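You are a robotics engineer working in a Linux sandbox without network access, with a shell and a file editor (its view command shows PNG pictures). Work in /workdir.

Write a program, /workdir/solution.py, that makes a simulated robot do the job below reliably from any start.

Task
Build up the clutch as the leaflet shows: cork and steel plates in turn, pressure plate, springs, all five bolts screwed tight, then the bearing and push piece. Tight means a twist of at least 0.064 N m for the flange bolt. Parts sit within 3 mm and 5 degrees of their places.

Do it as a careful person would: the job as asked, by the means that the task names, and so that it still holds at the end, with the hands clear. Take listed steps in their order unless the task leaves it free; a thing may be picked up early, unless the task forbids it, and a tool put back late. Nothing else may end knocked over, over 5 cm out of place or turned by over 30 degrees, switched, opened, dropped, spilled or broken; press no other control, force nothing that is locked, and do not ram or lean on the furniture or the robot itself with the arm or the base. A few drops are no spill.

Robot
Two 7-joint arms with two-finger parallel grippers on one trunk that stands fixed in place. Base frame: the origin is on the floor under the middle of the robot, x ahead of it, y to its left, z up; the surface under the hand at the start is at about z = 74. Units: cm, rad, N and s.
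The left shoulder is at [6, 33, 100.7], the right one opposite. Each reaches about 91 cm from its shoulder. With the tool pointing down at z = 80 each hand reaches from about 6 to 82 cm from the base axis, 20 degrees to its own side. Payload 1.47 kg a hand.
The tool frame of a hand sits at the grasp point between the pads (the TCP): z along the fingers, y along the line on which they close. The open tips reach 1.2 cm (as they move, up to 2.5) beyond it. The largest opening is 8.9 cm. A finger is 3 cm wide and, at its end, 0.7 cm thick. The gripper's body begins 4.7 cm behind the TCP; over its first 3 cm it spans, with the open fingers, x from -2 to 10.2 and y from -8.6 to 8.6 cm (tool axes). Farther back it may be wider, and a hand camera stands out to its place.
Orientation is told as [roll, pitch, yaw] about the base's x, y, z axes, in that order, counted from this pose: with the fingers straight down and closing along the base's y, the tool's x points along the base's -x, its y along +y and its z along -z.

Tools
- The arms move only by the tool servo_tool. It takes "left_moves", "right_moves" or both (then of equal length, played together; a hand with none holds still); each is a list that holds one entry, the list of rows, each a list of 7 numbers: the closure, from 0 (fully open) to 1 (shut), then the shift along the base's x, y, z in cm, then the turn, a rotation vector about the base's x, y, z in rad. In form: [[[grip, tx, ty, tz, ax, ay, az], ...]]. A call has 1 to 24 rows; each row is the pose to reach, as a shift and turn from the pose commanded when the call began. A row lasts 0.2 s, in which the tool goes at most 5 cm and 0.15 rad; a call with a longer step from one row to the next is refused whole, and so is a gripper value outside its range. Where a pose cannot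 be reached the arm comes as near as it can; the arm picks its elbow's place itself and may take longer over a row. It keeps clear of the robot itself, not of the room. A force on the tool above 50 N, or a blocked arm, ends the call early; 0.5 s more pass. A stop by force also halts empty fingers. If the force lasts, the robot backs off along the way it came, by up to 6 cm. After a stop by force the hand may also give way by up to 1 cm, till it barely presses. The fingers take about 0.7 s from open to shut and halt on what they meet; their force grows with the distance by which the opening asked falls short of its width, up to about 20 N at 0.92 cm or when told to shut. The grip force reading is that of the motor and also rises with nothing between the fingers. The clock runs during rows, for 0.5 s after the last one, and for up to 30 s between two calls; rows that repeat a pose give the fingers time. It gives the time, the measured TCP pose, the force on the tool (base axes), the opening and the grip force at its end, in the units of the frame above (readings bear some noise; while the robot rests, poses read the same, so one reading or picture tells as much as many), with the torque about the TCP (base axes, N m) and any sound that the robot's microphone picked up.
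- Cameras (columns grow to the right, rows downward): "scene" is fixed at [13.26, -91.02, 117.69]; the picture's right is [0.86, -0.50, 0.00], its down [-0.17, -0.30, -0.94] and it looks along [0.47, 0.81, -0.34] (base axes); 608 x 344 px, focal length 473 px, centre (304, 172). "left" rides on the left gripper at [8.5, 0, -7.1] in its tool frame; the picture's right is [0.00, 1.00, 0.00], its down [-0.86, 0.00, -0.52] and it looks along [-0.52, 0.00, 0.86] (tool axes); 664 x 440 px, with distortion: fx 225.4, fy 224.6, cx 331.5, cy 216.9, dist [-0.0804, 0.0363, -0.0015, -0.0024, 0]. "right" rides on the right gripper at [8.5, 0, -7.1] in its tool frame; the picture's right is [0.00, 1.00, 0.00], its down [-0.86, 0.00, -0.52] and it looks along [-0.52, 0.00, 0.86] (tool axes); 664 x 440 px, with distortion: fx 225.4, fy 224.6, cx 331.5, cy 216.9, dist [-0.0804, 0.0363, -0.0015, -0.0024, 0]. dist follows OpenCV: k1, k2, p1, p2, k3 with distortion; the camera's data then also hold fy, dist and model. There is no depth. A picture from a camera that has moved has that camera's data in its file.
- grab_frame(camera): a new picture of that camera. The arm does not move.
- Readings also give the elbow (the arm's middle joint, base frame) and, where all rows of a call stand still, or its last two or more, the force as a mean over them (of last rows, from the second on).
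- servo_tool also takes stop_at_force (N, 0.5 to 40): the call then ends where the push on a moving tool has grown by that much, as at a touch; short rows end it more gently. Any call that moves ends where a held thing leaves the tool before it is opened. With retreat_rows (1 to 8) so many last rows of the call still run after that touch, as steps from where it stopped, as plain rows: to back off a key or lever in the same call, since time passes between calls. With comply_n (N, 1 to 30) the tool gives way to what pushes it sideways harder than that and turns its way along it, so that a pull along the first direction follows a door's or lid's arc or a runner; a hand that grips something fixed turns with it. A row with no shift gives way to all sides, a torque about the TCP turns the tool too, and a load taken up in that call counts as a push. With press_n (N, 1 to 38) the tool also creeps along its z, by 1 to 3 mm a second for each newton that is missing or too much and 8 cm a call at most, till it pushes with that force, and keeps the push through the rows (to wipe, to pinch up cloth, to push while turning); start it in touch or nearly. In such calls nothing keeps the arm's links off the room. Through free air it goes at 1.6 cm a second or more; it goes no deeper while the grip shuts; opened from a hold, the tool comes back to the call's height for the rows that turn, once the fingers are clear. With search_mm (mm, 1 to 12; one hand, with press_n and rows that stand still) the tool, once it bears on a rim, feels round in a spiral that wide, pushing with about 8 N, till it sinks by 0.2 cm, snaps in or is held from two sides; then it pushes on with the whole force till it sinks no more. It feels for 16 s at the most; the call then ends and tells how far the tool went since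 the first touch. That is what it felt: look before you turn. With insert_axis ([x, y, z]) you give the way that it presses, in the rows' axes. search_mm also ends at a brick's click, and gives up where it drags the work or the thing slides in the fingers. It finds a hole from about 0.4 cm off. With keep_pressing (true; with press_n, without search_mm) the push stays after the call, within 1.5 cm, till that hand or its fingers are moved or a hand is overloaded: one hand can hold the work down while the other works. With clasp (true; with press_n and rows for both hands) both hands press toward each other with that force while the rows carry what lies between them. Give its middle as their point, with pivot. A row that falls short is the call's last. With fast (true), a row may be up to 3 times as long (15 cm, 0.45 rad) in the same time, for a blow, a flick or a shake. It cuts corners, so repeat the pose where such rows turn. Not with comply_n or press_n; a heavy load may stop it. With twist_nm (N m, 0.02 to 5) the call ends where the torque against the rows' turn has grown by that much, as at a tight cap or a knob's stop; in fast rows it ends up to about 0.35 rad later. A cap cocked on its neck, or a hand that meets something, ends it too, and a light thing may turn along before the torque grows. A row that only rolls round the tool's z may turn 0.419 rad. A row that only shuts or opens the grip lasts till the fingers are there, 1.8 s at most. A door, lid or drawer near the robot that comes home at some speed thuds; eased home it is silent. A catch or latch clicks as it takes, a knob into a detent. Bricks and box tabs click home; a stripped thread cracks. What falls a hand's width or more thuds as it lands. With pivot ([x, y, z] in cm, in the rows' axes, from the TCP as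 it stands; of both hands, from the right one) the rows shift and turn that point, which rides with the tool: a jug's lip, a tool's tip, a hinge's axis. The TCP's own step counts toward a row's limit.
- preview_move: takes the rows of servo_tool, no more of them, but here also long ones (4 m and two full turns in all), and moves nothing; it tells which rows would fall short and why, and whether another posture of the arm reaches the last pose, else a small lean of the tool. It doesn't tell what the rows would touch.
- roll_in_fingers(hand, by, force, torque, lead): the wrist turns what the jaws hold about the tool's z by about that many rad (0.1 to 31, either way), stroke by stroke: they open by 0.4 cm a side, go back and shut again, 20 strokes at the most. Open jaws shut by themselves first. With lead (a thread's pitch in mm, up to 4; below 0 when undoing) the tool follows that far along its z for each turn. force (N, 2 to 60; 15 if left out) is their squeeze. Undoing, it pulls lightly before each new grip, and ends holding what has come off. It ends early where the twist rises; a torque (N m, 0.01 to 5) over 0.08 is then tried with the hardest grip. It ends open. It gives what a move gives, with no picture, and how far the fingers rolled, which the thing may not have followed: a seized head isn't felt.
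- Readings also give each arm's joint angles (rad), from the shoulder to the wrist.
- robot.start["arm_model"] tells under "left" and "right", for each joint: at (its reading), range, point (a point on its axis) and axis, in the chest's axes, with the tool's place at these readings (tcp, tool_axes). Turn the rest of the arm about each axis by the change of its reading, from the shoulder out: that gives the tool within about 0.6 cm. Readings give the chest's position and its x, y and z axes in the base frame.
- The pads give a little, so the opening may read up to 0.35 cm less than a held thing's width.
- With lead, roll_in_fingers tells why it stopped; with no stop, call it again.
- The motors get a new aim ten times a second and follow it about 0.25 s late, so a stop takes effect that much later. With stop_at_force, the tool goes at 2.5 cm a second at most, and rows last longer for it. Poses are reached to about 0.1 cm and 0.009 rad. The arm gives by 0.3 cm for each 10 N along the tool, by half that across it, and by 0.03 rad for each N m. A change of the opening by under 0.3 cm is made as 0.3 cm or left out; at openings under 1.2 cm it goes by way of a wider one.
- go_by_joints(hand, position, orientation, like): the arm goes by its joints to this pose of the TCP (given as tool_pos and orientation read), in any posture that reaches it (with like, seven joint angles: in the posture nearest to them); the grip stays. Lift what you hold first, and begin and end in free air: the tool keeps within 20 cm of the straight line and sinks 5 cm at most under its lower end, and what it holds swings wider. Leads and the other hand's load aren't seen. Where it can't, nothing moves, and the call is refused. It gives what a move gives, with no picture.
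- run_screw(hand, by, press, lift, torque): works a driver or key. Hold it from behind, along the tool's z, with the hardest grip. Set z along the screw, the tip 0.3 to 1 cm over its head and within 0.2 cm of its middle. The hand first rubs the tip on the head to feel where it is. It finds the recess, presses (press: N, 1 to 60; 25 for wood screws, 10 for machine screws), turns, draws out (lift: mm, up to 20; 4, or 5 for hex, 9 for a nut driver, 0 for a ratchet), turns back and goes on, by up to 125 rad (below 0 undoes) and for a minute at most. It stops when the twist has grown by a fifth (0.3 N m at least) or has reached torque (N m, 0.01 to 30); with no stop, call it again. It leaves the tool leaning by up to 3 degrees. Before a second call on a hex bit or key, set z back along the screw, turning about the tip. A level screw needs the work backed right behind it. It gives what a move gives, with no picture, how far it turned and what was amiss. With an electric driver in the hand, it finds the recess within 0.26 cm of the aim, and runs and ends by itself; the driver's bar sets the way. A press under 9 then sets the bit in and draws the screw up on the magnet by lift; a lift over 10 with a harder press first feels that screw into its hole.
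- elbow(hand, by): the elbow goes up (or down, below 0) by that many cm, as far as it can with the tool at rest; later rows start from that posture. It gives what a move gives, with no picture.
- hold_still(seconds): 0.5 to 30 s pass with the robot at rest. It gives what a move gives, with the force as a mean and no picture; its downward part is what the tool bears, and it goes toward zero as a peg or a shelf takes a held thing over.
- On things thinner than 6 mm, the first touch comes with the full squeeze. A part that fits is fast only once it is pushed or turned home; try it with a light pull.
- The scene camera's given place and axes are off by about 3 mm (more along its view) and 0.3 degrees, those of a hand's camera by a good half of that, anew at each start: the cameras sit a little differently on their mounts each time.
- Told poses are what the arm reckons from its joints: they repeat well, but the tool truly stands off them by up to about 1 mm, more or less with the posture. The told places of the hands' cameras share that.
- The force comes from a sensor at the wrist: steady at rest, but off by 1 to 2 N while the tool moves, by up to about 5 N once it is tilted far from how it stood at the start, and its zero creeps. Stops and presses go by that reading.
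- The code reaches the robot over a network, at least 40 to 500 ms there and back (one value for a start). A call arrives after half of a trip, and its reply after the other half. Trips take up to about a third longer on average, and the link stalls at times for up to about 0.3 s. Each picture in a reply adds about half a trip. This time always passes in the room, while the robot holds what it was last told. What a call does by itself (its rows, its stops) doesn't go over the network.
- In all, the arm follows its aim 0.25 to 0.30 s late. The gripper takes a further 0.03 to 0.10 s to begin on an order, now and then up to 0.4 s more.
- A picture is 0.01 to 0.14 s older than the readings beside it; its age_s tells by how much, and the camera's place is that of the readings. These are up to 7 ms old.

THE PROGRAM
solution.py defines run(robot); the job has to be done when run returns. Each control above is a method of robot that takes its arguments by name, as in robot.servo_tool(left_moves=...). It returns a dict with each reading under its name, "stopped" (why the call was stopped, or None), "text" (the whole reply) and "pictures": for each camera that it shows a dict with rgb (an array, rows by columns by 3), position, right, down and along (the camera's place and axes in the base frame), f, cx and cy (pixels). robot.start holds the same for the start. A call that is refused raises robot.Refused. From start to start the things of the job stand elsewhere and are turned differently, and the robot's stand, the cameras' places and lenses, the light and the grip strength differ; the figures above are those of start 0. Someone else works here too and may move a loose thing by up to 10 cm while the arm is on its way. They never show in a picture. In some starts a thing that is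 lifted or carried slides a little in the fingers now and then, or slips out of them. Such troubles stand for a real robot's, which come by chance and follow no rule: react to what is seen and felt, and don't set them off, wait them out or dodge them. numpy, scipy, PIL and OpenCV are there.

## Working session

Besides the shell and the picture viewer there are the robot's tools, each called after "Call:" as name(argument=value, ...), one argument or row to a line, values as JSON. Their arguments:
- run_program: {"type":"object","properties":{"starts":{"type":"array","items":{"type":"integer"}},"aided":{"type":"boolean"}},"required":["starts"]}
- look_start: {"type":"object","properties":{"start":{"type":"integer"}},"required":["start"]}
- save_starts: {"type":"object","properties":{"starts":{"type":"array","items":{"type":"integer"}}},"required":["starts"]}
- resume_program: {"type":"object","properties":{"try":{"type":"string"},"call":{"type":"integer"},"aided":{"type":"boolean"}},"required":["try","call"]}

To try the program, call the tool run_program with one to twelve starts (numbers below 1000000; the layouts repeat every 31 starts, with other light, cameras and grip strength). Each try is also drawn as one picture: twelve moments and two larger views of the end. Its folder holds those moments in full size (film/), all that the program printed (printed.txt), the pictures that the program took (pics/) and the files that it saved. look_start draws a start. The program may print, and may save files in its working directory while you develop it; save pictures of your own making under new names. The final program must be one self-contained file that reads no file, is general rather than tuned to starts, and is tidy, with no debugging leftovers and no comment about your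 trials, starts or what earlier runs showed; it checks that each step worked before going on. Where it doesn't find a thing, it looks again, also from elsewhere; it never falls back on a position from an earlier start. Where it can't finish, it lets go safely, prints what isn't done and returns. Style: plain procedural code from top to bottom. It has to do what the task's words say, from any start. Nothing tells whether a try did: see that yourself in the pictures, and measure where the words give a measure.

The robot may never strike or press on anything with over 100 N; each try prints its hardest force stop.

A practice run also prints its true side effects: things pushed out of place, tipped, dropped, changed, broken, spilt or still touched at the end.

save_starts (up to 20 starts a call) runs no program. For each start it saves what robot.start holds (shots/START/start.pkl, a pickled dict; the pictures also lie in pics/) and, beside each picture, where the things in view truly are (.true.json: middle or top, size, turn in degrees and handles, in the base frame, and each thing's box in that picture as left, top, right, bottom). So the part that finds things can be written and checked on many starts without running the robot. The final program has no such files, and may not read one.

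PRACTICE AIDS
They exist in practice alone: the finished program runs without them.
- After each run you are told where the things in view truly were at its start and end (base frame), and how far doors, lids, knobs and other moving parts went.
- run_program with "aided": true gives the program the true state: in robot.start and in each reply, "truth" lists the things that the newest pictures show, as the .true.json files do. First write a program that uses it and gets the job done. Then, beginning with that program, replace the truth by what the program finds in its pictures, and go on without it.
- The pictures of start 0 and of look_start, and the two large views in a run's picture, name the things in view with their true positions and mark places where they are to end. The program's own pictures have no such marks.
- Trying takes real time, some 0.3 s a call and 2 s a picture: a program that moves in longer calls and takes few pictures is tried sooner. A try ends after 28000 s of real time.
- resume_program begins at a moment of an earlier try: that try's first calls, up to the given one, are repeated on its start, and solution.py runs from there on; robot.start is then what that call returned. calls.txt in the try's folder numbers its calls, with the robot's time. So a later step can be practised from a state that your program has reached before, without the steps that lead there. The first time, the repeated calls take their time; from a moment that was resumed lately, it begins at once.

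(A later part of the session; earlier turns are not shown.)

```bash
cd /workdir/dev; cat a_motion.py b_views.py
```

```text
import pickle, sys, zlib  #D
from functools import lru_cache
from itertools import combinations, product
from types import SimpleNamespace as Record

import cv2
import numpy as np
from scipy.ndimage import gaussian_filter1d
from scipy.optimize import least_squares, linear_sum_assignment
from scipy.spatial.transform import Rotation

# Lengths are in cm, angles in rad, forces in N.
PI = np.pi
UP = np.array([0., 0., 1.])
POINTING_DOWN = np.diag([-1., 1., -1.])
SIDE = {'left': 1, 'right': -1}
OTHER = {'left': 'right', 'right': 'left'}
WIDEST = 8.88
CAMERA_AT = np.array([8.5, 0., -7.1])
CAMERA_LOOKS = np.array([-.52, 0., .854])

world = Record()
LIMIT, CRASHES = 3600, [0]  #D
def log(*a):  #D
    open('log.txt', 'a').write('%.0f ' % world.readings.get('time', 0) + ' '.join(str(np.round(x, 2).tolist()) if isinstance(x, (np.ndarray, float)) else str(x) for x in a) + '\n')  #D


class Setback(Exception):
    """A step has not worked out; the job looks again and has another go."""


# ---------------------------------------------------------------- geometry

def norm(v):
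    return np.linalg.norm(v, axis=-1)


def unit(v):
    return v / np.maximum(norm(v), 1e-9)[..., None]


def turn(vector):
    return cv2.Rodrigues(np.asarray(vector, float))[0]


def turn_z(angle):
    return turn(UP * angle)


def turn_vector(R):
    return Rotation.from_matrix(R).as_rotvec()


def angle_between(R, Q):
    return np.arccos(np.clip(((R * Q).sum() - 1) / 2, -1, 1))


def turn_onto(a, b):
    """The shortest turn that takes direction a to direction b."""
    across = np.cross(a, b)
    return turn(unit(across) * np.arctan2(norm(across), a @ b) if norm(across) > 1e-9 else [PI * (a @ b < 0), 0, 0])


def polar(angle, radius=1.):
    return np.stack([radius * np.cos(angle), radius * np.sin(angle), 0. * angle], -1)


def heading(v):
    return np.arctan2(v[..., 1], v[..., 0])


def wrap(angle, period=2 * PI):
    return (angle + period / 2) % period - period / 2


def level(v):
    return v * [1, 1, 0]


def frame(x, z):
    """Axes (as columns) with the given z and with x as near to the given one as can be."""
    z = unit(np.asarray(z, float))
    y = unit(np.cross(z, x))
    return np.stack([np.cross(y, z), y, z], -1)


# ---------------------------------------------------------------- arms

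def call(control, **arguments):
    reply = getattr(world.robot, control)(**arguments)
    world.readings.update(reply)
    if reply.get('stopped'): log('   stopped:', reply['stopped'][:100])  #D
    if 'heard' in reply['text']: log('   HEARD', [l for l in reply['text'].split('\n') if 'heard' in l])  #D
    return reply


def pose(hand):
    angles = world.readings[hand + '_orientation']
    return world.readings[hand + '_tool_pos'] - world.offset[hand], Rotation.from_euler('xyz', angles).as_matrix() @ POINTING_DOWN


def gap(hand):
    return world.readings[hand + '_finger_gap']


def closure_for(opening):
    return float(np.clip(1 - opening / WIDEST, 0, 1))


def joints(hand):
    return np.array(world.readings[hand + '_joint angles'])


def tip_reach(opening):
    """How far the finger tips stand beyond the TCP."""
    return np.interp(opening, [0, 1.8, 3.6, 5.3, 7, 8.9], [2.48, 2.54, 2.48, 2.28, 1.9, 1.26])


def shoulder(hand):
    return np.array(world.arms[hand]['point'][0]) + world.chest


def straight_down(hand, place):
    """Tool axes that point down, with the camera on the side away from the shoulder."""
    return turn_z(heading(place - shoulder(hand)) + PI) @ POINTING_DOWN


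def forward_kinematics(hand, q):
    arm = world.arms[hand]
    R, shift, points, axes = np.eye(3), world.chest, [], []
    for point, axis, angle in zip(arm['point'], arm['axis'], q - arm['at']):
        points.append(R @ point + shift)
        axes.append(R @ axis)
        step = turn(axes[-1] * angle)
        R, shift = step @ R, step @ (shift - points[-1]) + points[-1]
    return R @ arm['tcp'] + shift, R @ np.transpose(arm['tool_axes']), np.array(points), np.array(axes)


def posture(hand, p, R):
    """Elbow-up joint angles for a tool pose, or None where the arm does not reach it with ease."""
    if norm(p - 20 * R[:, 2] - shoulder(hand)) > 73:
        return None
    q = np.array([-SIDE[hand] * heading(p - shoulder(hand)), .4, 0, 1.6, 0, 1.2, 0])
    _, Q, _, axes = forward_kinematics(hand, q)
    rest = Q.T @ R
    q[6] = np.arctan2(rest[1, 0] - rest[0, 1], rest[0, 0] + rest[1, 1]) * np.sign(axes[6] @ Q[:, 2])
    share = np.array([1, 1, .1, 1, 1, 1, 1])
    for _ in range(30):
        x, Q, points, axes = forward_kinematics(hand, q)
        error = np.r_[(p - x) / 30, turn_vector(R @ Q.T)]
        if norm(error) < 1e-3:
            low, high = np.transpose(world.arms[hand]['range'])
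            margin = np.array([.1, .1, .1, .6, .1, .1, .3])
            return q if (q > low + margin).all() and (q < high - np.minimum(margin, .3)).all() else None
        J = np.vstack([np.cross(axes, x - points).T / 30, axes.T]) * share
        step = J.T @ np.linalg.solve(J @ J.T + 1e-4 * np.eye(6), error) * share
        q = q + step * min(1, .4 / max(abs(step).max(), 1e-9))
        q[6] = wrap(q[6])
    return None


def follow(hand, poses, **options):
    """Plays a list of tool poses, one a row or more if it is far, in as few calls as the limits allow."""
    longest = 3 if options.get('fast') else 1
    while True:
        (p0, R0), rows = pose(hand), []
        p, R = p0, R0
        while poses and len(rows) < 24 and angle_between(R, R0) < 2.6:
            shift, swing = poses[0][0] - p, turn_vector(poses[0][1] @ R.T)
            count = np.ceil(max(norm(shift) / 4.8, norm(swing) / .135, 1e-6) / longest)
            p, R, poses = p + shift / count, turn(swing / count) @ R, poses[int(count == 1):]
            rows.append([world.closure[hand], *map(float, p - p0), *map(float, turn_vector(R @ R0.T))])
        reply = call('servo_tool', **{hand + '_moves': [rows]}, **options)
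        if reply['stopped'] or not poses or norm(pose(hand)[0] - p) > 3 or angle_between(pose(hand)[1], R) > .3:
            return reply


def move(hand, p=None, R=None, opening=None, step=4., rest=0, **options):
    """A straight move of the tool, with the fingers going to an opening on the way."""
    p0, R0 = pose(hand)
    shift = np.zeros(3) if p is None else p - p0
    swing = np.zeros(3) if R is None else turn_vector(R @ R0.T)
    if opening is not None:
        world.closure[hand] = closure_for(opening)
    count = int(max(1, np.ceil(norm(shift) / step), np.ceil(norm(swing) / .13)))
    shares = [*np.linspace(0, 1, count + 1)[1:], *[1.] * rest]
    return follow(hand, [(p0 + s * shift, turn(s * swing) @ R0) for s in shares], **options)


def settle(hand, p, R, within=.05):
    """Works off what the arm has left of a move."""
    for _ in range(4):
        p0, R0 = pose(hand)
        swing = turn_vector(R @ R0.T)
        if norm(p - p0) < within and norm(swing) < .008:
            break
        gain = 1 if norm(p - p0) > .3 else .65
        move(hand, p0 + gain * (p - p0), turn(gain * swing) @ R0)


def go_by_joints(hand, p, R):
    angles = Rotation.from_matrix(R @ POINTING_DOWN).as_euler('xyz')
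    q = posture(hand, p, R)
    try:
        call('go_by_joints', hand=hand, position=p.tolist(), orientation=angles.tolist(),
             like=(joints(hand) if q is None else q).tolist())
    except world.robot.Refused:
        log('   REFUSED go_by_joints', hand, p)  #D
        return False
    return True


def swing_path(hand, p, R, pace):
    """Tool poses on a straight line to p, turning as the joints would, so that the wrist does not wind up."""
    (p0, R0), q0, q1 = pose(hand), joints(hand), posture(hand, p, R)
    if q1 is None:
        raise Setback('a place is out of reach')
    shares = np.linspace(0, 1, 25)
    turns = [R0, *(forward_kinematics(hand, q0 + s * (q1 - q0))[1] for s in shares[1:-1]), R]
    if angle_between(R0, R) < .5 and abs(q1[6] - q0[6]) < 2:
        turns = [turn(s * turn_vector(R @ R0.T)) @ R0 for s in shares]
    steps = [turn_vector(b @ a.T) for a, b in zip(turns, turns[1:])]
    count = int(np.ceil(max(norm(p - p0) / 3.3, 24 * norm(np.array(steps)).max() / .115) / pace)) + 1
    path = []
    for s in np.linspace(0, 1, count + 1)[1:]:
        s = (s + s * s * (3 - 2 * s)) / 2
        k = min(int(24 * s), 23)
        path.append((p0 + s * (p - p0), turn((24 * s - k) * steps[k]) @ turns[k]))
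    return path


# ---------------------------------------------------------------- pictures

# Each material's log(R/G) and log(B/G) against the bench mat's, and their spreads.
MATERIALS = {'mat': (0, 0, .065, .065), 'grey': (.29, .1, .085, .11), 'blue': (-.15, .6, .17, .16),
             'wood': (.56, -.24, .12, .09), 'red': (1., .08, .22, .13)}

# The hand as boxes in tool axes: x from and to, y from and to, z from and to.
# A finger's y counts from its pad and its z from its tip.
FINGER_BOXES = [(-1.5, 1.5, 0, .7, -4.7, 0), (-.95, .95, .7, 1.35, -4.7, -1.3), (-1., 1., 0, 2.6, -6.5, -3.6)]


def corners(box):
    return np.array([[x, y, z] for x in box[:2] for y in box[2:4] for z in box[4:]], float)


def on_finger(points, sign, opening):
    return (points + [0, opening / 2, tip_reach(opening)]) * [1, sign, 1]


def aim(view, correction):
    """Places a view's camera: where it is told to be, plus a shift and a turn in its own axes."""
    told = np.array([view.told[axis] for axis in ('right', 'down', 'along')]).T
    view.origin = view.told['position'] - world.offset[view.hand] + told @ correction[:3]
    view.axes = told @ turn(correction[3:])


def project(view, points):
    local = (points - view.origin) @ view.axes
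    x, y = (local[..., k] / np.maximum(local[..., 2], .5) for k in (0, 1))
    k1, k2, p1, p2, k3 = view.told['dist']
    r = np.minimum(x * x + y * y, 4)
    gain = 1 + r * (k1 + r * (k2 + r * k3))
    u = view.told['f'] * (x * gain + 2 * p1 * x * y + p2 * (r + 2 * x * x)) + view.told['cx']
    v = view.told['fy'] * (y * gain + p1 * (r + 2 * y * y) + 2 * p2 * x * y) + view.told['cy']
    return np.stack([u, np.where(local[..., 2] > .5, v, -999)], -1)


def sample(image, pixels):
    """The image's values at the pixels; zero outside of it."""
    grid = pixels.reshape(-1, pixels.shape[-2], 2).astype(np.float32)
    values = cv2.remap(image, grid, None, cv2.INTER_LINEAR)
    return values.reshape(*pixels.shape[:-1], *image.shape[2:]).astype(np.float32)


def paint_hull(view, mask, points):
    pixels = project(view, points[(points - view.origin) @ view.axes[:, 2] > .5]).clip(-20000, 20000)
    if len(pixels):
        cv2.fillConvexPoly(mask, cv2.convexHull(np.round(pixels * 8).astype(np.int32)), 1, shift=3)


def make_view(hand, picture, tool, opening):
    """A picture with its camera, the pixels that the hand leaves free, and each material's share of every pixel."""
    view = Record(hand=hand, rgb=picture['rgb'], told={k: v for k, v in picture.items() if k != 'rgb'}, tool=tool)
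    aim(view, world.correction[hand])
    hidden = np.zeros(view.rgb.shape[:2], np.uint8)
    hidden[364:] = 1
    for box in FINGER_BOXES:
        for sign in (-1, 1):
            paint_hull(view, hidden, on_finger(corners(box), sign, opening) @ tool[1].T + tool[0])
    view.free = 1 - cv2.dilate(hidden, np.ones((5, 5), np.uint8))
    rgb = cv2.GaussianBlur(view.rgb.astype(np.float32), (0, 0), .8) + 4
    red, blue, light = np.log(rgb[..., 0] / rgb[..., 1]), np.log(rgb[..., 2] / rgb[..., 1]), rgb.mean(2)
    greenish = (red < -.15) & (blue < .08) & (view.free > 0)
    if greenish.sum() > 3000:
        world.mat_colour[hand] = [np.median(x[greenish]) for x in (red, blue, light)]
    red0, blue0, light0 = world.mat_colour[hand]
    noise = (1.5 / light) ** 2
    odds = {name: np.exp(-.5 * np.minimum((red - red0 - a) ** 2 / (sa * sa + noise) + (blue - blue0 - b) ** 2 / (sb * sb + noise), 80))
            for name, (a, b, sa, sb) in MATERIALS.items()}
    total = sum(odds.values())
    view.share = {name: (255 * odd / total).astype(np.uint8) for name, odd in odds.items()}
    view.share['dark'] = (cv2.add(view.share['grey'], view.share['mat']) * np.clip(3 - 2 * light / light0, 0, 1)).astype(np.uint8)
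    r, g, b = np.moveaxis(rgb / np.exp([red0 + MATERIALS['grey'][0], 0, blue0 + MATERIALS['grey'][1]], dtype=np.float32), -1, 0)
    view.crimson = (255 * np.clip(np.minimum(r - g, r - 2 * g + b) / (r + g + 30), 0, 1)).astype(np.uint8)
    return view
```

```bash
cd /workdir/dev; sed -n 1,340p c_find.py
```

```text
# ---------------------------------------------------------------- the things and their shapes

BENCH = 74.
BASE_TOP, WOOD_TOP, RACK_FLOOR = 74.8, 75.4, 74.5
WALL_TOP, PLATE_TOP, POST_TOP = 80.7, 80.9, 82.57
POST_CIRCLE = 2.85

# Coaxial cylinders (radius, from, to) about a thing's middle; its axis points up once it is fitted.
SHAPES = {'cork': [(6.45, -.15, .15)], 'steel': [(5.85, -.1, .1)], 'plate': [(5.8, -1.6, .2), (1.6, .2, 1.6)],
          'spring': [(.78, -1.6, 1.6)], 'bolt': [(.66, .1, 1.1), (.9, -.1, .1), (.28, -1.1, -.1)],
          'bearing': [(1.3, -.5, .5)], 'push piece': [(.8, 0, 1.2), (.48, -1.2, 0)],
          'basket': [(7.35, 1, 3.8), (6.55, 3.8, 6.75)], 'post': [(.5, -2, .08)], 'base screw': [(.7, 0, .6)]}
RINGS = ('cork', 'steel')
SMALL = ('spring', 'bearing', 'bolt', 'push piece')
HEADED = ('bolt', 'push piece')
CUES = {'spring': ['blue'], 'bearing': ['seal', 'metal'], 'bolt': ['metal'], 'push piece': ['metal']}
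LYING_TILT = {'spring': PI / 2, 'bearing': PI / 2, 'bolt': 1.885, 'push piece': PI / 2}
REPEATS = {'cork': 8, 'steel': 12, 'plate': 5}
BORE = {'cork': 4.7, 'steel': 4.35}
WALL = {'cork': (4.73, 5.89), 'steel': (4.68, 5.8)}


def thing(kind, centre, axis=UP, yaw=0.):
    return Record(kind=kind, centre=np.array(centre, float), axis=unit(np.array(axis, float)), yaw=yaw, fit=1., rivals={})


def attitude(part):
    """A thing's axes: x toward a tab, tooth or hole, z along its axis."""
    return turn_onto(UP, part.axis) @ turn_z(part.yaw)


def circle(radius, count, z=0.):
    return polar(np.arange(count) * 2 * PI / count, radius) + UP * z


def hulls(part, grow=0.):
    """Convex pieces that make up a thing, each as points."""
    if part.kind in RINGS:
        outer, low, high = SHAPES[part.kind][0]
        rims = np.stack([circle(r, 24, z) for r in (BORE[part.kind] - grow, outer + grow) for z in (low, high)], 1)
        pieces = np.concatenate([rims, np.roll(rims, 1, 0)], 1)
    else:
        pieces = np.array([np.r_[circle(r + grow, 20, low - grow), circle(r + grow, 20, high + grow)]
                           for r, low, high in SHAPES[part.kind]])
    return pieces @ attitude(part).T + part.centre


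def painted(view, parts, grow=0.):
    mask = np.zeros(view.free.shape, np.uint8)
    for part in parts:
        for piece in hulls(part, grow):
            paint_hull(view, mask, piece)
    return mask


def fixtures():
    """The basket with all that is fitted to it."""
    basket = world.basket
    screws = circle(9.9, 4, BASE_TOP - BENCH) @ turn_z(basket.yaw + PI / 4).T + basket.centre
    return [basket] + [thing('base screw', p) for p in screws] + [thing('post', p) for p in posts()] + world.fitted


def posts(centre=None):
    basket = world.basket
    return circle(POST_CIRCLE, 5) @ turn_z(basket.yaw).T + level(basket.centre if centre is None else centre) + UP * POST_TOP


# ---------------------------------------------------------------- maps of the bench from several pictures

CELL, MAP_CORNER, MAP_CELLS = .25, np.array([19., -76.]), (324, 592)


def map_points(z):
    return np.dstack([MAP_CORNER + CELL * np.dstack(np.indices(MAP_CELLS)), np.full(MAP_CELLS, z)])


def cell_of(points):
    index = np.round((points[..., :2] - MAP_CORNER) / CELL).astype(int)
    return index[..., 0].clip(0, MAP_CELLS[0] - 1), index[..., 1].clip(0, MAP_CELLS[1] - 1)


def bench_map(views, images, masks, points):
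    """The mean of one image per view over points, near views counting most, and the number of views behind it."""
    total, weight, count = np.zeros(points.shape[:2]), 1e-9, np.zeros(points.shape[:2])
    for view, image, mask in zip(views, images, masks):
        pixels = project(view, points)
        distance = norm(points - view.origin)
        seen = (sample(mask, pixels) > .5) & (distance < 1.75 * (view.origin[2] - BENCH))
        total, weight, count = total + seen * sample(image, pixels) / 255 / distance ** 2, weight + seen / distance ** 2, count + seen
    return (total / weight).astype(np.float32), count


def band_mean(image, inner, outer):
    reach = int(outer / CELL) + 1
    radius = np.hypot(*np.mgrid[-reach:reach + 1, -reach:reach + 1]) * CELL
    kernel = ((radius >= inner) & (radius <= outer)).astype(np.float32)
    return cv2.filter2D(image, -1, kernel / kernel.sum())


def peaks(score, points, least, apart, most):
    score, found = score.copy(), []
    while len(found) < most and score.max() > least:
        best = np.unravel_index(score.argmax(), score.shape)
        found.append((float(score[best]), points[best]))
        score[norm(level(points - points[best])) < apart] = 0
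    return found


def find_basket(views):
    """The basket by its square red base, or None."""
    points = map_points(BASE_TOP)
    red, mat = (bench_map(views, [v.share[name] for v in views], [v.free for v in views], points)[0] for name in ('red', 'mat'))
    offsets = np.dstack(np.mgrid[-11:11.1:CELL, -11:11.1:CELL])
    best = (0, None)
    for yaw in np.arange(-PI / 4, PI / 4, PI / 36):
        square = abs(offsets @ turn_z(yaw)[:2, :2]).max(2)
        inside, around = (square < 8.5) & (norm(offsets) > 7.5), (square > 8.5) & (square < 10)
        score = cv2.filter2D(red - mat, -1, inside / inside.sum()) - cv2.filter2D(red, -1, around / around.sum())
        for value, p in peaks(score, points, .15, 10, 1):
            best = max(best, (value, thing('basket', level(p) + UP * BENCH, yaw=yaw)), key=lambda b: b[0])
    return best[1]


def bore_contrast(view, places):
    """How much each place looks like a post's top: a light rim round a dark bore."""
    light = np.log(view.rgb.mean(2, dtype=np.float32) + 15)
    rim, bore = (sample(light, project(view, places[..., None, :] + circle(r, 10))) for r in (.38, .19))
    seen = sample(view.free, project(view, places[..., None, :] + circle(.5, 4))).min(-1)
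    return np.tanh(rim - bore).mean(-1) * seen


def sight_posts(view, reach, which=range(5)):
    """Where one picture shows the tops of the posts: their numbers and places."""
    places = posts()[list(which)]
    for half, together in ((reach, True), (.1, False)):
        steps = np.linspace(-half, half, 2 * int(max(half / .06, 8)) + 1)
        shifts = np.stack([*np.meshgrid(steps, steps), np.zeros((len(steps),) * 2)], -1).reshape(-1, 3)
        score = bore_contrast(view, places[:, None] + shifts)
        places = places + shifts[score.sum(0).argmax() if together else score.argmax(1)]
    clear = score.max(1) > .15
    return np.array(which)[clear], places[clear]


def calibrate(hand, views):
    """Finds the basket exactly, and with it how this hand's camera sits on its mount."""
    start, yaw = world.basket.centre.copy(), world.basket.yaw
    sightings = [(view, *sight_posts(view, 1.2)) for view in views]
    sightings = [(view, numbers, project(view, places)) for view, numbers, places in sightings if len(numbers) > 3]
    if len(sightings) < 2:
        return False

    def misfit(x):
        world.basket.centre, world.basket.yaw = start + [*x[6:8], 0], yaw + x[8]
        errors = [x[:3] / [.12, .12, .25], x[3:6] / .003]
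        for view, numbers, pixels in sightings:
            aim(view, x[:6])
            errors.append((project(view, posts()[numbers]) - pixels).ravel() / .3)
        return np.concatenate(errors)

    result = least_squares(misfit, np.zeros(9), loss='soft_l1', x_scale=[1, 1, 1, .03, .03, .03, 1, 1, .1])
    good = np.median(abs(misfit(result.x))) < 1.5
    log('calibrate', hand, result.x[:3], result.x[3:6] * 57.3, world.basket.centre, world.basket.yaw * 57.3, np.median(abs(misfit(result.x))), len(sightings))  #D
    if good:
        world.correction[hand] = result.x[:6]
    else:
        world.basket.centre, world.basket.yaw = start, yaw
    return good


# ---------------------------------------------------------------- rings and pressure plate, by their edges

def outline(kind):
    """Points on a flat thing's edges, their outward directions, and their heights where they face the camera."""
    count = REPEATS[kind]
    if kind == 'plate':
        rim, hole = circle(1, 60), circle(1, 14)
        holes = (circle(POST_CIRCLE, count, .2)[:, None] + .82 * hole).reshape(-1, 3)
        points = np.r_[5.8 * rim + .2 * UP, 1.6 * rim[::3] + 1.6 * UP, holes]
        return points, np.r_[rim, rim[::3], -np.tile(hole, (count, 1))], np.r_[np.full(80, np.nan), holes[:, 2]]
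    bore, outside_radius = WALL[kind]
    root, end, half = (outside_radius, 6.42, .55) if kind == 'cork' else (bore, 4.32, .35)
    rim = circle(1, 96)
    plain = abs(wrap(heading(rim), 2 * PI / count)) * root > half + .15
    outer, inner = rim[plain | (root < 5)], rim[plain | (root > 5)]
    tab = np.array([[end, -.4 * half, 0], [end, .4 * half, 0]]
                   + [[root + f * (end - root), sign * half, 0] for sign in (-1, 1) for f in (.4, .55, .7)])
    outward = np.array([[np.sign(end - root), 0, 0]] * 2 + [[0, sign, 0] for sign in (-1, 1) for _ in range(3)])
    turns = [turn_z(2 * PI * k / count).T for k in range(count)]
    points = np.vstack([outside_radius * outer, bore * inner, *(tab @ R for R in turns)])
    _, low, high = SHAPES[kind][0]
    return points + high * UP, np.vstack([outer, -inner, *(outward @ R for R in turns)]), np.full(len(points), low)


def trace_edges(view, mask, kind, centre, R, reach):
    """The picture's edges near those of a flat thing: model points, pixels, directions across, and weights."""
    points, outward, facing_height = outline(kind)
    facing = (unit(view.origin - points @ R.T - centre) * (outward @ R.T)).sum(1) > 0
    points[facing, 2] = facing_height[facing]
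    points, outward = points[np.isfinite(points[:, 2])], outward[np.isfinite(points[:, 2])]
    pixels = project(view, points @ R.T + centre)
    along = unit(project(view, (points + .02 * np.cross(UP, outward)) @ R.T + centre) - pixels)
    across = along[:, ::-1] * [1, -1]
    steps = np.arange(-reach - 2, reach + 2.01, .25)
    line = pixels[:, None] + steps[:, None] * across[:, None]
    profile = sum(sample(view.rgb, line + k * along[:, None]) for k in (-.8, 0, .8)) / 3
    slope = 4 * norm(gaussian_filter1d(profile, 2.4, axis=1, order=1))
    crest = (slope >= np.roll(slope, 1, 1)) & (slope > np.roll(slope, -1, 1)) & (abs(steps) <= reach)
    score = crest * np.sqrt(slope) * np.exp(-.5 * (steps / reach) ** 2)
    best = score.argmax(1).clip(1, len(steps) - 2)
    before, at, after = (slope[np.arange(len(best)), best + k] for k in (-1, 0, 1))
    offset = steps[best] + .25 * np.clip(.5 * (before - after) / np.minimum(before - 2 * at + after, -1e-6), -1, 1)
    seen = sample(mask, line).min(1) > .5
    weight = np.minimum(at / 6, 1) * (score.max(1) > 0)
    return points[seen], (pixels + offset[:, None] * across)[seen], across[seen], weight[seen]


def strongest(views, masks, kind, centres, turns):
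    """Of many poses of a flat thing, the number of the one whose outline falls on the strongest edges."""
    points, outward, _ = outline(kind)
    total, count = 0, 10
    for view, mask in zip(views, masks):
        inner, outer = (project(view, (points + side * outward) @ np.swapaxes(turns, -1, -2) + centres[..., None, :]) for side in (-.14, .14))
        seen = sample(mask, inner) * sample(mask, outer)
        total = total + (seen * np.minimum(norm(sample(view.rgb, inner) - sample(view.rgb, outer)), 40) ** .5).sum(1)
        count = count + seen.sum(1)
    return np.argmax(total / count)


def search_flat(views, masks, part, reach):
    """Shifts and turns a flat thing to where it roughly fits."""
    centres = part.centre + np.dstack([*np.mgrid[-1:1:15j, -1:1:15j], np.zeros((15, 15))]).reshape(-1, 3) * reach
    part.centre = centres[strongest(views, masks, part.kind, centres, attitude(part))]
    yaws = part.yaw + np.arange(-15, 15) / 15 * PI / REPEATS[part.kind]
    part.yaw = yaws[strongest(views, masks, part.kind, part.centre, turn_onto(UP, part.axis) @ [turn_z(yaw) for yaw in yaws])]


def set_attitude(part, R):
    part.axis, part.yaw = R[:, 2], 0.
    part.yaw = heading(attitude(part).T @ R[:, 0])


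def fit_flat(views, part, others=()):
    """Moves a ring or the plate onto the edges that the pictures show; its fit is the share of them found."""
    masks = [view.free * (1 - painted(view, others, .15)) for view in views]
    search_flat(views, masks, part, .8)
    for reach in (4, 3, 2, 1.5):
        if reach > 2:
            search_flat(views, masks, part, .2)
        centre, R = part.centre, attitude(part)
        edges = [(view, *trace_edges(view, mask, part.kind, centre, R, reach)) for view, mask in zip(views, masks)]
        if sum(len(edge[4]) for edge in edges) < 40:
            part.fit = 0.
            return part
        weight = np.concatenate([edge[4] for edge in edges])

        def distances(x):
            return np.concatenate([((project(view, points @ (turn(x[3:]) @ R).T + centre + x[:3]) - pixels) * across).sum(1)
                                   for view, points, pixels, across, _ in edges])

        x = least_squares(lambda x: np.r_[weight * distances(x), x[:3], 8 * x[3:]], np.zeros(6), loss='cauchy',
                          f_scale=reach / 4, x_scale=[1, 1, 1, .2, .2, .2], max_nfev=12).x
        part.centre = centre + x[:3]
        set_attitude(part, turn(x[3:]) @ R)
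        part.fit = float(np.mean((abs(distances(x)) < .8) & (weight > .3)))
    return part


def views_of(views, point, most, screens=()):
    """The nearest of the views that show a place."""
    shown = [view for view in views if sample(view.free * (1 - painted(view, screens)), project(view, point + circle(1., 8))).mean() > .55]
    shown.sort(key=lambda view: norm(view.origin - point))
    return [view for view in shown[:most] if norm(view.origin - point) < 1.7 * norm(shown[0].origin - point)]


def find_flat(views):
    """The loose rings and the pressure plate."""
    points = map_points(WOOD_TOP + .1)
    masks = [view.free * (1 - painted(view, fixtures())) for view in views]
    mat, grey, wood = (bench_map(views, [v.share[name] for v in views], masks, points)[0] for name in ('mat', 'grey', 'wood'))
    grey_band, grey_inside, grey_outside = (band_mean(grey, *band) for band in ((4.9, 5.7), (2, 4.1), (6.4, 7.2)))
    scores = {'steel': grey_band - grey_inside - grey_outside,
              'plate': np.minimum(grey_band, grey_inside) - 2 * grey_outside,
              'cork': band_mean(wood, 4.9, 5.7) + np.minimum(grey_band, .3) - 1.5 * band_mean(mat, 4.9, 5.7)
              - 1 + np.minimum(band_mean(mat, 3.7, 4.4) + band_mean(mat, 6.5, 7.2), .8)}
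    found = []
    for value, kind, centre in sorted(((value, kind, centre) for kind, score in scores.items()
                                       for value, centre in peaks(score, points, .3, 4, 6)), key=lambda c: -c[0]):
        if all(norm(centre - other.centre) > 4 for other in found) and norm(level(centre - world.basket.centre)) > 8:
            part = fit_flat(views_of(views, centre, 3), thing(kind, centre), fixtures())
            if part.fit + value > 1.05 and part.fit > .55 and abs(part.centre[1] - world.basket.centre[1]) < 62:
                found.append(part)
    return found


def resting_poses(kind, terrain):
    """For a grid of places on the bench, the middle and the axis that a flat thing would have if it came to rest there."""
    axes = np.vstack([UP, *(circle(np.sin(tilt), 16, np.cos(tilt)) for tilt in (.07, .14, .22, .31, .41, .52, .64, .78))])
    underside = np.r_[circle(5.7, 32, -.5), circle(3.4, 16, -1.6)] if kind == 'plate' else circle(5.3, 48, SHAPES[kind][0][1])
    padded, (rows, columns) = np.pad(terrain, 30, mode='edge'), terrain.shape
    levels = []
    for axis in axes:
        points = underside @ turn_onto(UP, axis).T
        cells = np.round(points[:, :2] / CELL).astype(int) + 30
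        levels.append(np.max([padded[i:i + rows:2, j:j + columns:2] - np.float32(z) for (i, j), z in zip(cells, points[:, 2])], 0))
    return map_points(0)[::2, ::2] + UP * np.min(levels, 0)[..., None], axes[np.argmin(levels, 0)]


def find_fallen(views, kind, known):
    """A ring or the plate that lies anyhow, on other things or on the basket, or None."""
    centres, axes = resting_poses(kind, heights(fixtures() + known))
    x = unit(np.cross([0, 1, 0], axes))
    spokes = x[..., None, :] * circle(1, 24)[:, :1] + np.cross(axes, x)[..., None, :] * circle(1, 24)[:, 1:2]
    total, count = np.zeros(centres.shape[:2]), np.zeros(centres.shape[:2]) + 12
    for view in views:
        near = norm(centres - view.origin) < 1.5 * (view.origin[2] - BENCH)
        inner, wall, outer = (project(view, centres[near, None] + radius * spokes[near]) for radius in (4., 5.3, 6.5))
        contrast = [norm(sample(view.rgb, wall) - sample(view.rgb, side)) for side in ((outer,) if kind == 'plate' else (inner, outer))]
        colour = sample(view.share['grey'], wall) + (kind == 'cork') * sample(view.share['wood'], wall)
        seen = sample(view.free * (1 - painted(view, known)), wall)
        total[near] += (seen * colour / 255 * np.minimum(np.min(contrast, 0) / 25 + .2, 1)).sum(1)
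        count[near] += sample(view.free, wall).sum(1)
    seeds = peaks(total / count * (centres[..., 2] < POST_TOP + 3), centres, .2, 1.6, 8)
    seeds = [thing(kind, p, axes[tuple(k // 2 for k in cell_of(p))]) for _, p in seeds] + [thing(kind, world.basket.centre + UP * 6.7)]
    found = [fit_flat(views_of(views, seed.centre, 3), seed) for seed in seeds]
    found = [part for part in found if part.fit > .6 and all(norm(part.centre - other.centre) > 1.5 for other in known)]
    return max(found, key=lambda part: part.fit, default=None)


# ---------------------------------------------------------------- heights over the bench

def find_rack(views, ring, flat):
    """The middle and the direction of the rack where a ring lies or lay, or None."""
    masks = [view.free * (1 - painted(view, flat + fixtures(), .3)) for view in views]
    offsets = np.dstack([*np.mgrid[-6:6.01:.15, -6:6.01:.15], np.zeros((81, 81))])
    wood, count = bench_map(views, [v.share['wood'] for v in views], masks, level(ring.centre) + UP * (WOOD_TOP - .3) + offsets)
    seen = (count > 0) & (norm(offsets) < 7.2)
    if not .3 * seen.sum() < wood[seen].sum() < .8 * seen.sum():
        return None
```

```bash
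cd /workdir/dev; sed -n 341,660p c_find.py
```

```text
    angles, shifts = np.arange(0, PI, PI / 120), np.arange(-1.5, 1.51, .1)
    sideways = offsets[seen] @ polar(angles + PI / 2).T
    score = np.array([(wood[seen] - .5) @ (abs(sideways - shift) < 3.25) for shift in shifts])
    shift, angle = np.unravel_index(score.argmax(), score.shape)
    return Record(centre=level(ring.centre) + polar(angles[angle] + PI / 2, shifts[shift]), yaw=angles[angle])


def raise_to(heights, part, grow=0.):
    for piece in hulls(part, grow):
        low, high = cell_of(piece.min(0) - CELL), cell_of(piece.max(0) + CELL)
        patch = heights[low[0]:high[0] + 1, low[1]:high[1] + 1]
        mask = np.zeros(patch.shape, np.uint8)
        cells = (piece[:, 1::-1] - MAP_CORNER[::-1]) / CELL - low[::-1]
        cv2.fillConvexPoly(mask, cv2.convexHull(np.round(cells * 8).astype(np.int32)), 1, shift=3)
        np.maximum(patch, mask * np.float32(piece[:, 2].max() - grow), out=patch)


def heights(parts):
    """The ground's heights with these things on it."""
    result = world.ground.copy()
    for part in parts:
        raise_to(result, part)
    return result


def disc(radius):
    return cv2.getStructuringElement(cv2.MORPH_ELLIPSE, (2 * int(radius) + 1,) * 2)


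def opened(mask, size):
    return cv2.morphologyEx(mask.astype(np.uint8), cv2.MORPH_OPEN, disc(size / CELL / 2)) > 0


def closed(mask, size):
    return ~opened(~mask, size)


def map_ground(views, flat):
    """The heights of all that stays on the bench: wood, racks, the basket's base, and tall things like the leaflet."""
    points = map_points(BENCH)
    masks = [view.free * (1 - painted(view, flat + fixtures(), .2)) for view in views]
    wood = bench_map(views, [v.share['wood'] for v in views], masks, map_points(WOOD_TOP - .2))[0] > .5
    shares, counts = zip(*(bench_map([view], [view.share['mat']], [view.free], points) for view in views))
    world.mat = mat = (np.max(shares, 0) > .6) | world.mat & (np.sum(counts, 0) < 2)
    boards = opened(closed(wood, 3), 9)
    ground = np.where(opened(wood, .5) | boards, WOOD_TOP, BENCH).astype(np.float32)
    outlines = cv2.findContours(cv2.erode((boards & ~closed(mat, 1)).astype(np.uint8), disc(.75 / CELL)), cv2.RETR_EXTERNAL, cv2.CHAIN_APPROX_NONE)[0]
    world.boards = [map_points(WOOD_TOP)[line[:, 0, 1], line[:, 0, 0]] for line in outlines if cv2.contourArea(line) * CELL ** 2 > 100]
    for rack in world.racks:
        along, across = np.moveaxis(abs((points - rack.centre) @ turn_z(rack.yaw))[..., :2], -1, 0)
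        ground[(along < 7.5) & (across < 3.25)] = WOOD_TOP
        ground[(along < 8.5) & (across < 2.3) & (ground > BENCH)] = RACK_FLOOR
    ground[abs((points - world.basket.centre) @ turn_z(world.basket.yaw)).max(2) < 8.55] = BASE_TOP
    known = ground.copy()
    for part in flat:
        raise_to(known, part, 1.)
    strange = closed(opened(~mat & (known == BENCH), 3), 14) & ~mat & (np.cumsum(opened(mat, 3), 0) > 0)
    depth = np.cumsum(strange, 0)
    depth -= np.maximum.accumulate(depth * ~strange, 0)
    world.ground = np.where(strange, BENCH + np.minimum(1 + 2.4 * CELL * depth, 24), ground).astype(np.float32)
    world.free_mat = mat & (ground == BENCH)
    world.bench = cv2.erode((closed(opened(mat, 1) | (known > BENCH), 6) & ~strange).astype(np.uint8), disc(.75 / CELL)) > 0


# ---------------------------------------------------------------- small parts, by their silhouettes

def broad(mask, radius):
    """The part of a mask that discs of this radius fit into, and a little more."""
    core = cv2.distanceTransform(np.uint8(mask), cv2.DIST_L2, 5) > radius
    return np.uint8(cv2.distanceTransform(np.uint8(~core), cv2.DIST_L2, 5) < 1.25 * radius + 1)


def top_of(part):
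    return hulls(part)[..., 2].max()


def plain_top(view, plate):
    """The pixels that show the even top of the pressure plate."""
    inside, cut = np.zeros_like(view.free), np.zeros_like(view.free)
    cups = circle(POST_CIRCLE, 5, .2)[:, None] + circle(1.05, 12)
    for mask, points in ((inside, circle(5.55, 30, .2)), (cut, np.r_[circle(1.8, 20, .2), circle(1.8, 20, 1.7)]), *((cut, cup) for cup in cups)):
        paint_hull(view, mask, points @ attitude(plate).T + plate.centre)
    return inside * (1 - cut)


def metal_in(view):
    """How much each pixel looks like bare or blackened metal."""
    base, board = np.zeros_like(view.free), np.zeros_like(view.free)
    paint_hull(view, base, corners((-8.8, 8.8, -8.8, 8.8, 0, BASE_TOP - BENCH)) @ turn_z(world.basket.yaw).T + world.basket.centre)
    for points in world.boards:
        paint_hull(view, board, points)
    mat, wood, red = (cv2.dilate(view.share[name], disc(2)) for name in ('mat', 'wood', 'red'))
    seams = np.maximum(np.minimum(mat * (1 - board), np.maximum(wood, red * base)), np.minimum(wood, red * base))
    metal = cv2.add(view.share['grey'], cv2.add(view.share['red'] * (1 - base), view.share['mat'] * board))
    return cv2.morphologyEx(cv2.subtract(metal, seams), cv2.MORPH_OPEN, disc(1))


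def evidence(view, cue, others, target):
    """How much each pixel near a target looks like a spring, a bearing's seal or metal, and the pixels that can tell."""
    per_cm = view.told['f'] / max((target - view.origin) @ view.axes[:, 2], 9)
    if cue != 'metal':
        alike = 'spring' if cue == 'blue' else 'bearing'
        screens = [part for part in others if part.kind == alike or (part.kind not in SMALL + RINGS and top_of(part) > target[2])]
        mask = view.free * (1 - painted(view, screens, .12))
        if cue == 'blue':
            return cv2.morphologyEx(view.share['blue'], cv2.MORPH_CLOSE, disc(3)), mask
        seal = cv2.morphologyEx(view.crimson, cv2.MORPH_TOPHAT, disc(.33 * per_cm + .8))
        return np.uint8(255 * np.clip((seal - 4.) / np.maximum(.55 * cv2.dilate(seal, disc(2)), 16), 0, 1)), mask
    metal, mask = metal_in(view), view.free * (1 - painted(view, [part for part in others if part.kind != 'cork'], .12))
    corks = painted(view, [part for part in others if part.kind == 'cork'], .12)
    mask *= (1 - broad(metal * mask * (1 - corks) > 128, 1.9 * per_cm)) * (1 - corks * (1 - broad(metal > 128, .55 * per_cm)))
    for plate in others:
        if plate.kind == 'plate' and plate.centre[2] < target[2]:
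            taller = [part for part in others if top_of(part) > plate.centre[2] + 1 and part is not plate]
            top = plain_top(view, plate) * view.free * (1 - painted(view, taller, .2))
            if top.sum() > 200:
                light = cv2.cvtColor(view.rgb, cv2.COLOR_RGB2GRAY)
                even = cv2.medianBlur(np.where(top, light, np.median(light[top > 0])).astype(np.uint8), 2 * int(2.2 * per_cm) + 1)
                odd = np.uint8(255 * np.clip(abs(np.log((light + 10.) / (even + 10.))) / .13 - 1, 0, 1)) * top
                metal, mask = np.where(top, cv2.morphologyEx(odd, cv2.MORPH_CLOSE, disc(.3 * per_cm)), metal), mask | top
    return metal, mask


def plain_behind(points, rays):
    """Whether rays through these points end on the bench, rather than on the leaflet or beyond the edge."""
    return world.bench[cell_of(points + rays * (BENCH - points[..., 2:]) / np.minimum(rays[..., 2:], -.1))]


def rays_round(views, part, others):
    """For each view and cue, a bundle of rays through the space round a part with what they see; and the rays' spacing."""
    reach = .9 + max(np.hypot(r, max(-low, high)) for r, low, high in SHAPES[part.kind])
    grid = np.dstack(np.mgrid[-1:1:35j, -1:1:35j]).reshape(-1, 2) * reach
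    grid, bundles = grid[norm(grid) <= reach], []
    for view, cue in product(views, CUES[part.kind]):
        points = part.centre + grid @ frame(view.axes[:, 0], part.centre - view.origin)[:, :2].T
        values, clear = (sample(image, project(view, points)) for image in evidence(view, cue, others, part.centre))
        rays = unit(points - view.origin).astype(np.float32)
        telling = (clear > .5) & (plain_behind(points, rays) | (cue != 'metal'))
        bundles.append(Record(cue=cue, origin=view.origin, rays=rays[telling], seen=values[telling] / 255))
    return bundles, reach / 17


def outside(shape, centres, axes, bundle):
    """How far each ray passes outside of what a shape shows of the bundle's cue, for many poses at once."""
    if bundle.cue != 'seal':
        return off_silhouette(shape, centres, axes, bundle.origin, bundle.rays)
    facing = (unit(bundle.origin - centres) * axes).sum(1, keepdims=True)
    off_seal = off_silhouette([(.87, 0, 0)], centres + .5 * np.sign(facing) * axes, axes, bundle.origin, bundle.rays)
    return abs(off_seal) - .3 * np.minimum(abs(facing), .7) + np.maximum(.3 - abs(facing), 0)


def off_silhouette(shape, centres, axes, origin, rays):
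    offset, axes = (centres - origin).astype(np.float32), axes.astype(np.float32)
    cos, depth = axes @ rays.T, offset @ rays.T
    sin = np.sqrt(np.maximum(1 - cos * cos, 1e-4))
    along = (cos * depth - (offset * axes).sum(1)[:, None]) / sin
    across = np.maximum((offset * offset).sum(1)[:, None] - depth * depth - along * along, 1e-6)
    squash, distance = np.maximum(cos * cos, .01), np.inf
    for radius, low, high in shape:
        beyond = abs(along - sin * (low + high) / 2) - sin * (high - low) / 2
        ends = np.maximum(beyond, 0) ** 2 / squash
        size = np.sqrt(ends + across)
        edge = (size - radius) * size / np.sqrt(ends / squash + across)
        distance = np.minimum(distance, np.maximum(edge, beyond - radius * np.sqrt(squash)))
    return distance


def lowest(shape, centres, axes):
    sin = norm(axes[..., :2])
    return centres[..., 2] + np.min([end * axes[..., 2] - r * sin for r, low, high in shape for end in (low, high)], 0)


def match_silhouettes(bundles, spacing, shape, centre, axes, prior):
    """Gauss-Newton steps from several axes at once. Returns the best one's cost, centre, axis, overlap and area in sight."""
    seen = np.concatenate([bundle.seen for bundle in bundles])

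    def distances(centres, axes):
        return np.hstack([outside(shape, centres, axes, bundle) for bundle in bundles])

    def misfit(sizes, axes, softness):
        cover = .5 - .5 * np.tanh((distances(sizes[:, :3], axes) - sizes[:, 3:]) / (2 * softness))
        return np.hstack([(cover - seen) * spacing * 8, prior(sizes[:, :3], axes), 8 * sizes[:, 3:]])

    sizes, nudge = np.tile([*centre, 0], (len(axes), 1)), np.vstack([np.zeros(6), .02 * np.eye(6)])
    for softness, keep in zip((.2, .2, .15, .12, .1, .08, .06, .06, .06, .06), (16, 12, 8, 5, 4, 3, 2, 2, 1, 1)):
        across = np.array([frame([.6, .7, .4], axis)[:, :2].T for axis in axes])
        errors = misfit((sizes[:, None] + nudge[:, :4]).reshape(-1, 4),
                        unit(axes[:, None] + nudge[:, 4:] @ across).reshape(-1, 3), softness).reshape(len(axes), 7, -1)
        slopes, costs = (errors[:, 1:] - errors[:, :1]) / .02, (errors[:, 0] ** 2).sum(1)
        steps = np.linalg.solve(slopes @ slopes.transpose(0, 2, 1) + 2 * np.eye(6), -slopes @ errors[:, 0, :, None])[..., 0]
        steps, best = steps.clip(-.4, .4), np.argsort(costs)[:keep]
        sizes, axes = (sizes + steps[:, :4])[best], unit(axes + (steps[:, None, 4:] @ across)[:, 0])[best]
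    return costs.min(), sizes[0, :3], axes[0], *overlap(bundles, spacing, shape, sizes[0, :3], axes[0], sizes[0, 3].clip(-.12, .12))


def overlap(bundles, spacing, shape, centre, axis, grow=0.):
    """The share that a shape's silhouettes and what is seen there have in common, and the area of them that is in sight."""
    common, union, area = 0, .3 / spacing ** 2, 0
    for bundle in bundles:
        distance = outside(shape, centre[None], axis[None], bundle)[0] - grow
        common, area = common + bundle.seen[distance < 0].sum(), area + np.sum(distance < 0) * spacing ** 2
        union += np.maximum(distance < 0, bundle.seen)[distance < (.3 if bundle.cue == 'seal' else 1)].sum()
    return float(common / union), area


def on_basket(part, within=7.3):
    return norm(level(part.centre - world.basket.centre)) < within


def socketed(part):
    """Whether a bolt or the push piece stands in a hole of the holder."""
    return part.kind in HEADED and part.axis[2] > .99 and part.centre[2] < world.ground[cell_of(part.centre)] + .6


def fit_small(views, part, others):
    """Moves a loose small part onto its silhouettes, preferring the attitudes in which it would rest."""
    bundles, spacing = rays_round(views, part, others)
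    shape, start = SHAPES[part.kind], part.centre
    around = heights(others)[cell_of(start + np.array([circle(r, 16) for r in (0, .4, .8, 1.2, 1.6, 2.)]))]
    floor, may_lean = around[:4].min(), np.ptp(around) > .15
    standing, lying = UP[None], polar(np.arange(8) * PI / 4)
    tilts = [(None, np.vstack([part.axis, unit(lying), unit(lying[::2] + UP), unit(lying[::2] - UP)])), (0., standing)]
    tilts += [(LYING_TILT[part.kind], lying)] + [(PI, -standing)] * (part.kind in HEADED)
    results = []
    for tilt, axes in tilts:
        in_hole = tilt == 0 and part.kind in HEADED and np.median(around[:3]) > WOOD_TOP - .1
        shown = shape[:-1] if in_hole else shape

        def prior(centres, axes):
            lean = 0 * axes if tilt is None else axes - unit(level(axes)) * np.sin(tilt) - UP * np.cos(tilt)
            sunk = np.minimum(lowest(shown, centres, axes) - floor + .05, 0)
            return np.hstack([.7 * (centres - start), 30 * lean, 12 * sunk[:, None]])

        cost, *found = match_silhouettes(bundles, spacing, shown, start, axes, prior)
        results.append((cost if tilt is not None else cost * 1.3 + 2 if may_lean else cost * 2 + 5, *found))
    world.results = results  #D
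    _, part.centre, part.axis, part.fit, area = min(results, key=lambda result: result[0])
    afloat = lowest(shape, part.centre, part.axis) - min(around.max(), 99 if on_basket(part) else WOOD_TOP + .4)
    part.fit -= .3 * max(afloat - .4, 0) + .15 * max(3 - area, 0)
    if part.kind == 'bearing':
        seal, _ = overlap([bundle for bundle in bundles if bundle.cue == 'seal'], spacing, shape, part.centre, part.axis)
        part.fit += np.interp(seal, [0, .2, .45, .7], [-.35, 0, 0, .1])
    if part.kind not in HEADED and part.axis[2] < 0:
        part.axis = -part.axis
    if part.axis[2] > .997:
        resting = np.array([np.median(around[:2]), around[:3].max()]) - [[shape[-1][1]], [shape[-2 % len(shape)][1]]]
        miss = min((resting - part.centre[2]).ravel(), key=abs)
        part.centre, part.axis = part.centre + UP * miss * (abs(miss) < .5), UP
    return part


def blobs(views, cue, others, points, most):
    """Places where the views agree on a small patch with a cue."""
    images, masks = zip(*(evidence(view, cue, others, points.mean((0, 1)) + 2 * UP) for view in views))
    if cue == 'seal':
        images = [cv2.morphologyEx(image, cv2.MORPH_CLOSE, disc(.8 * view.told['f'] / (view.origin - points[0, 0])[2])) for view, image in zip(views, images)]
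    score, where = np.zeros(points.shape[:2], np.float32), points.copy()
    for height in (.7, 1.4, 2.1, 2.8):
        share, count = bench_map(views, images, masks, points + UP * height)
        middle = band_mean(share, 0, .7) / np.maximum(band_mean(np.float32(count > 0), 0, .7), .6)
        layer = (middle - .7 * band_mean(share, 2, 2.8)) * np.minimum(.6 + .2 * count, 1) + .001 * height
        where[layer > score] = (points + UP * height)[layer > score]
        score = np.maximum(score, layer)
    return peaks(score * world.bench[cell_of(points)], where, .15 if cue == 'seal' else .4, 1.6, most)


def darkness(views, part):
    """How much of a part's head is dark, as most views show it."""
    spots = [part.centre + .45 * part.axis + circle(.3, 12) @ frame(view.axes[:, 0], part.centre - view.origin).T for view in views]
    return float(np.median([sample(view.share['dark'], project(view, p)).mean() / 255 for view, p in zip(views, spots)]))


def identify(views, centre, kinds, others):
    """The small part of one of these kinds that best explains a patch."""
    parts = [fit_small(views, thing(kind, centre), others) for kind in kinds]
    for part in parts:
        part.rivals, dark = dict(zip(kinds, parts)), darkness(views, part)
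        part.fit -= .25 * max({'bolt': dark - .5, 'push piece': .7 - dark}.get(part.kind, 0), 0)
    return max(parts, key=lambda part: part.fit)


def points_round(place):
    """The map's points near a place: at the fitted plate's height if the place is up there, else at the bench's."""
    x, y = cell_of(place)
    return map_points(PLATE_TOP if place[2] > WALL_TOP else BENCH)[max(x - 26, 0):x + 27, max(y - 26, 0):y + 27]


def find_small(views, others, points):
    """The loose small parts over some points of the bench or of the fitted plate."""
    found, screens = [], [world.basket] * int(points[0, 0, 2] < WALL_TOP)
    for cue, most in (('blue', 8), ('seal', 6), ('metal', 12)):
        for _, centre in blobs(views, cue, others + found, points, most):
            settled = any(part.kind == 'bearing' and part.fit > .6 for part in others + found)
            kinds = [kind for kind in SMALL if cue in CUES[kind] and not (kind == 'bearing' and settled)]
            near = views_of(views, centre, 4, screens)
            if kinds and near and all(norm(centre - other.centre) > 1.2 for other in found):
                part = identify(near, centre, kinds, others + found)
                apart = all(norm(part.centre - other.centre) > 1.1 for other in found)
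                if part.fit > .45 and apart and not (on_basket(part, 6.6) and part.centre[2] < WALL_TOP):
                    found.append(part)
    return found


def tries(place, kind=None):
    """How often picking something up, or a part of this kind, has come to nothing here."""
    return sum(norm(level(place - other)) < 2 and kind in (None, taken_for) for taken_for, other in world.tried_at)


def sort_out(parts, weed=False):
    """Names the small parts to match those that the job still needs. Doubtful ones beyond these can be weeded out."""
    needed = [kind for kind in world.to_fit if kind in SMALL]
    scores = np.full((len(parts), len(needed)), -9.)
    for (row, part), (column, kind) in product(enumerate(parts), enumerate(needed)):
        if kind in part.rivals and part.rivals[kind].fit > .35:
            scores[row, column] = part.rivals[kind].fit - .08 * tries(part.centre, kind)
    named = {row: parts[row].rivals[needed[column]] for row, column in zip(*linear_sum_assignment(-scores)) if scores[row, column] > -9}
    return [named.get(row, part) for row, part in enumerate(parts)
            if row in named or not weed or part.kind not in SMALL or (part.fit > .66 and not tries(part.centre))]
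```

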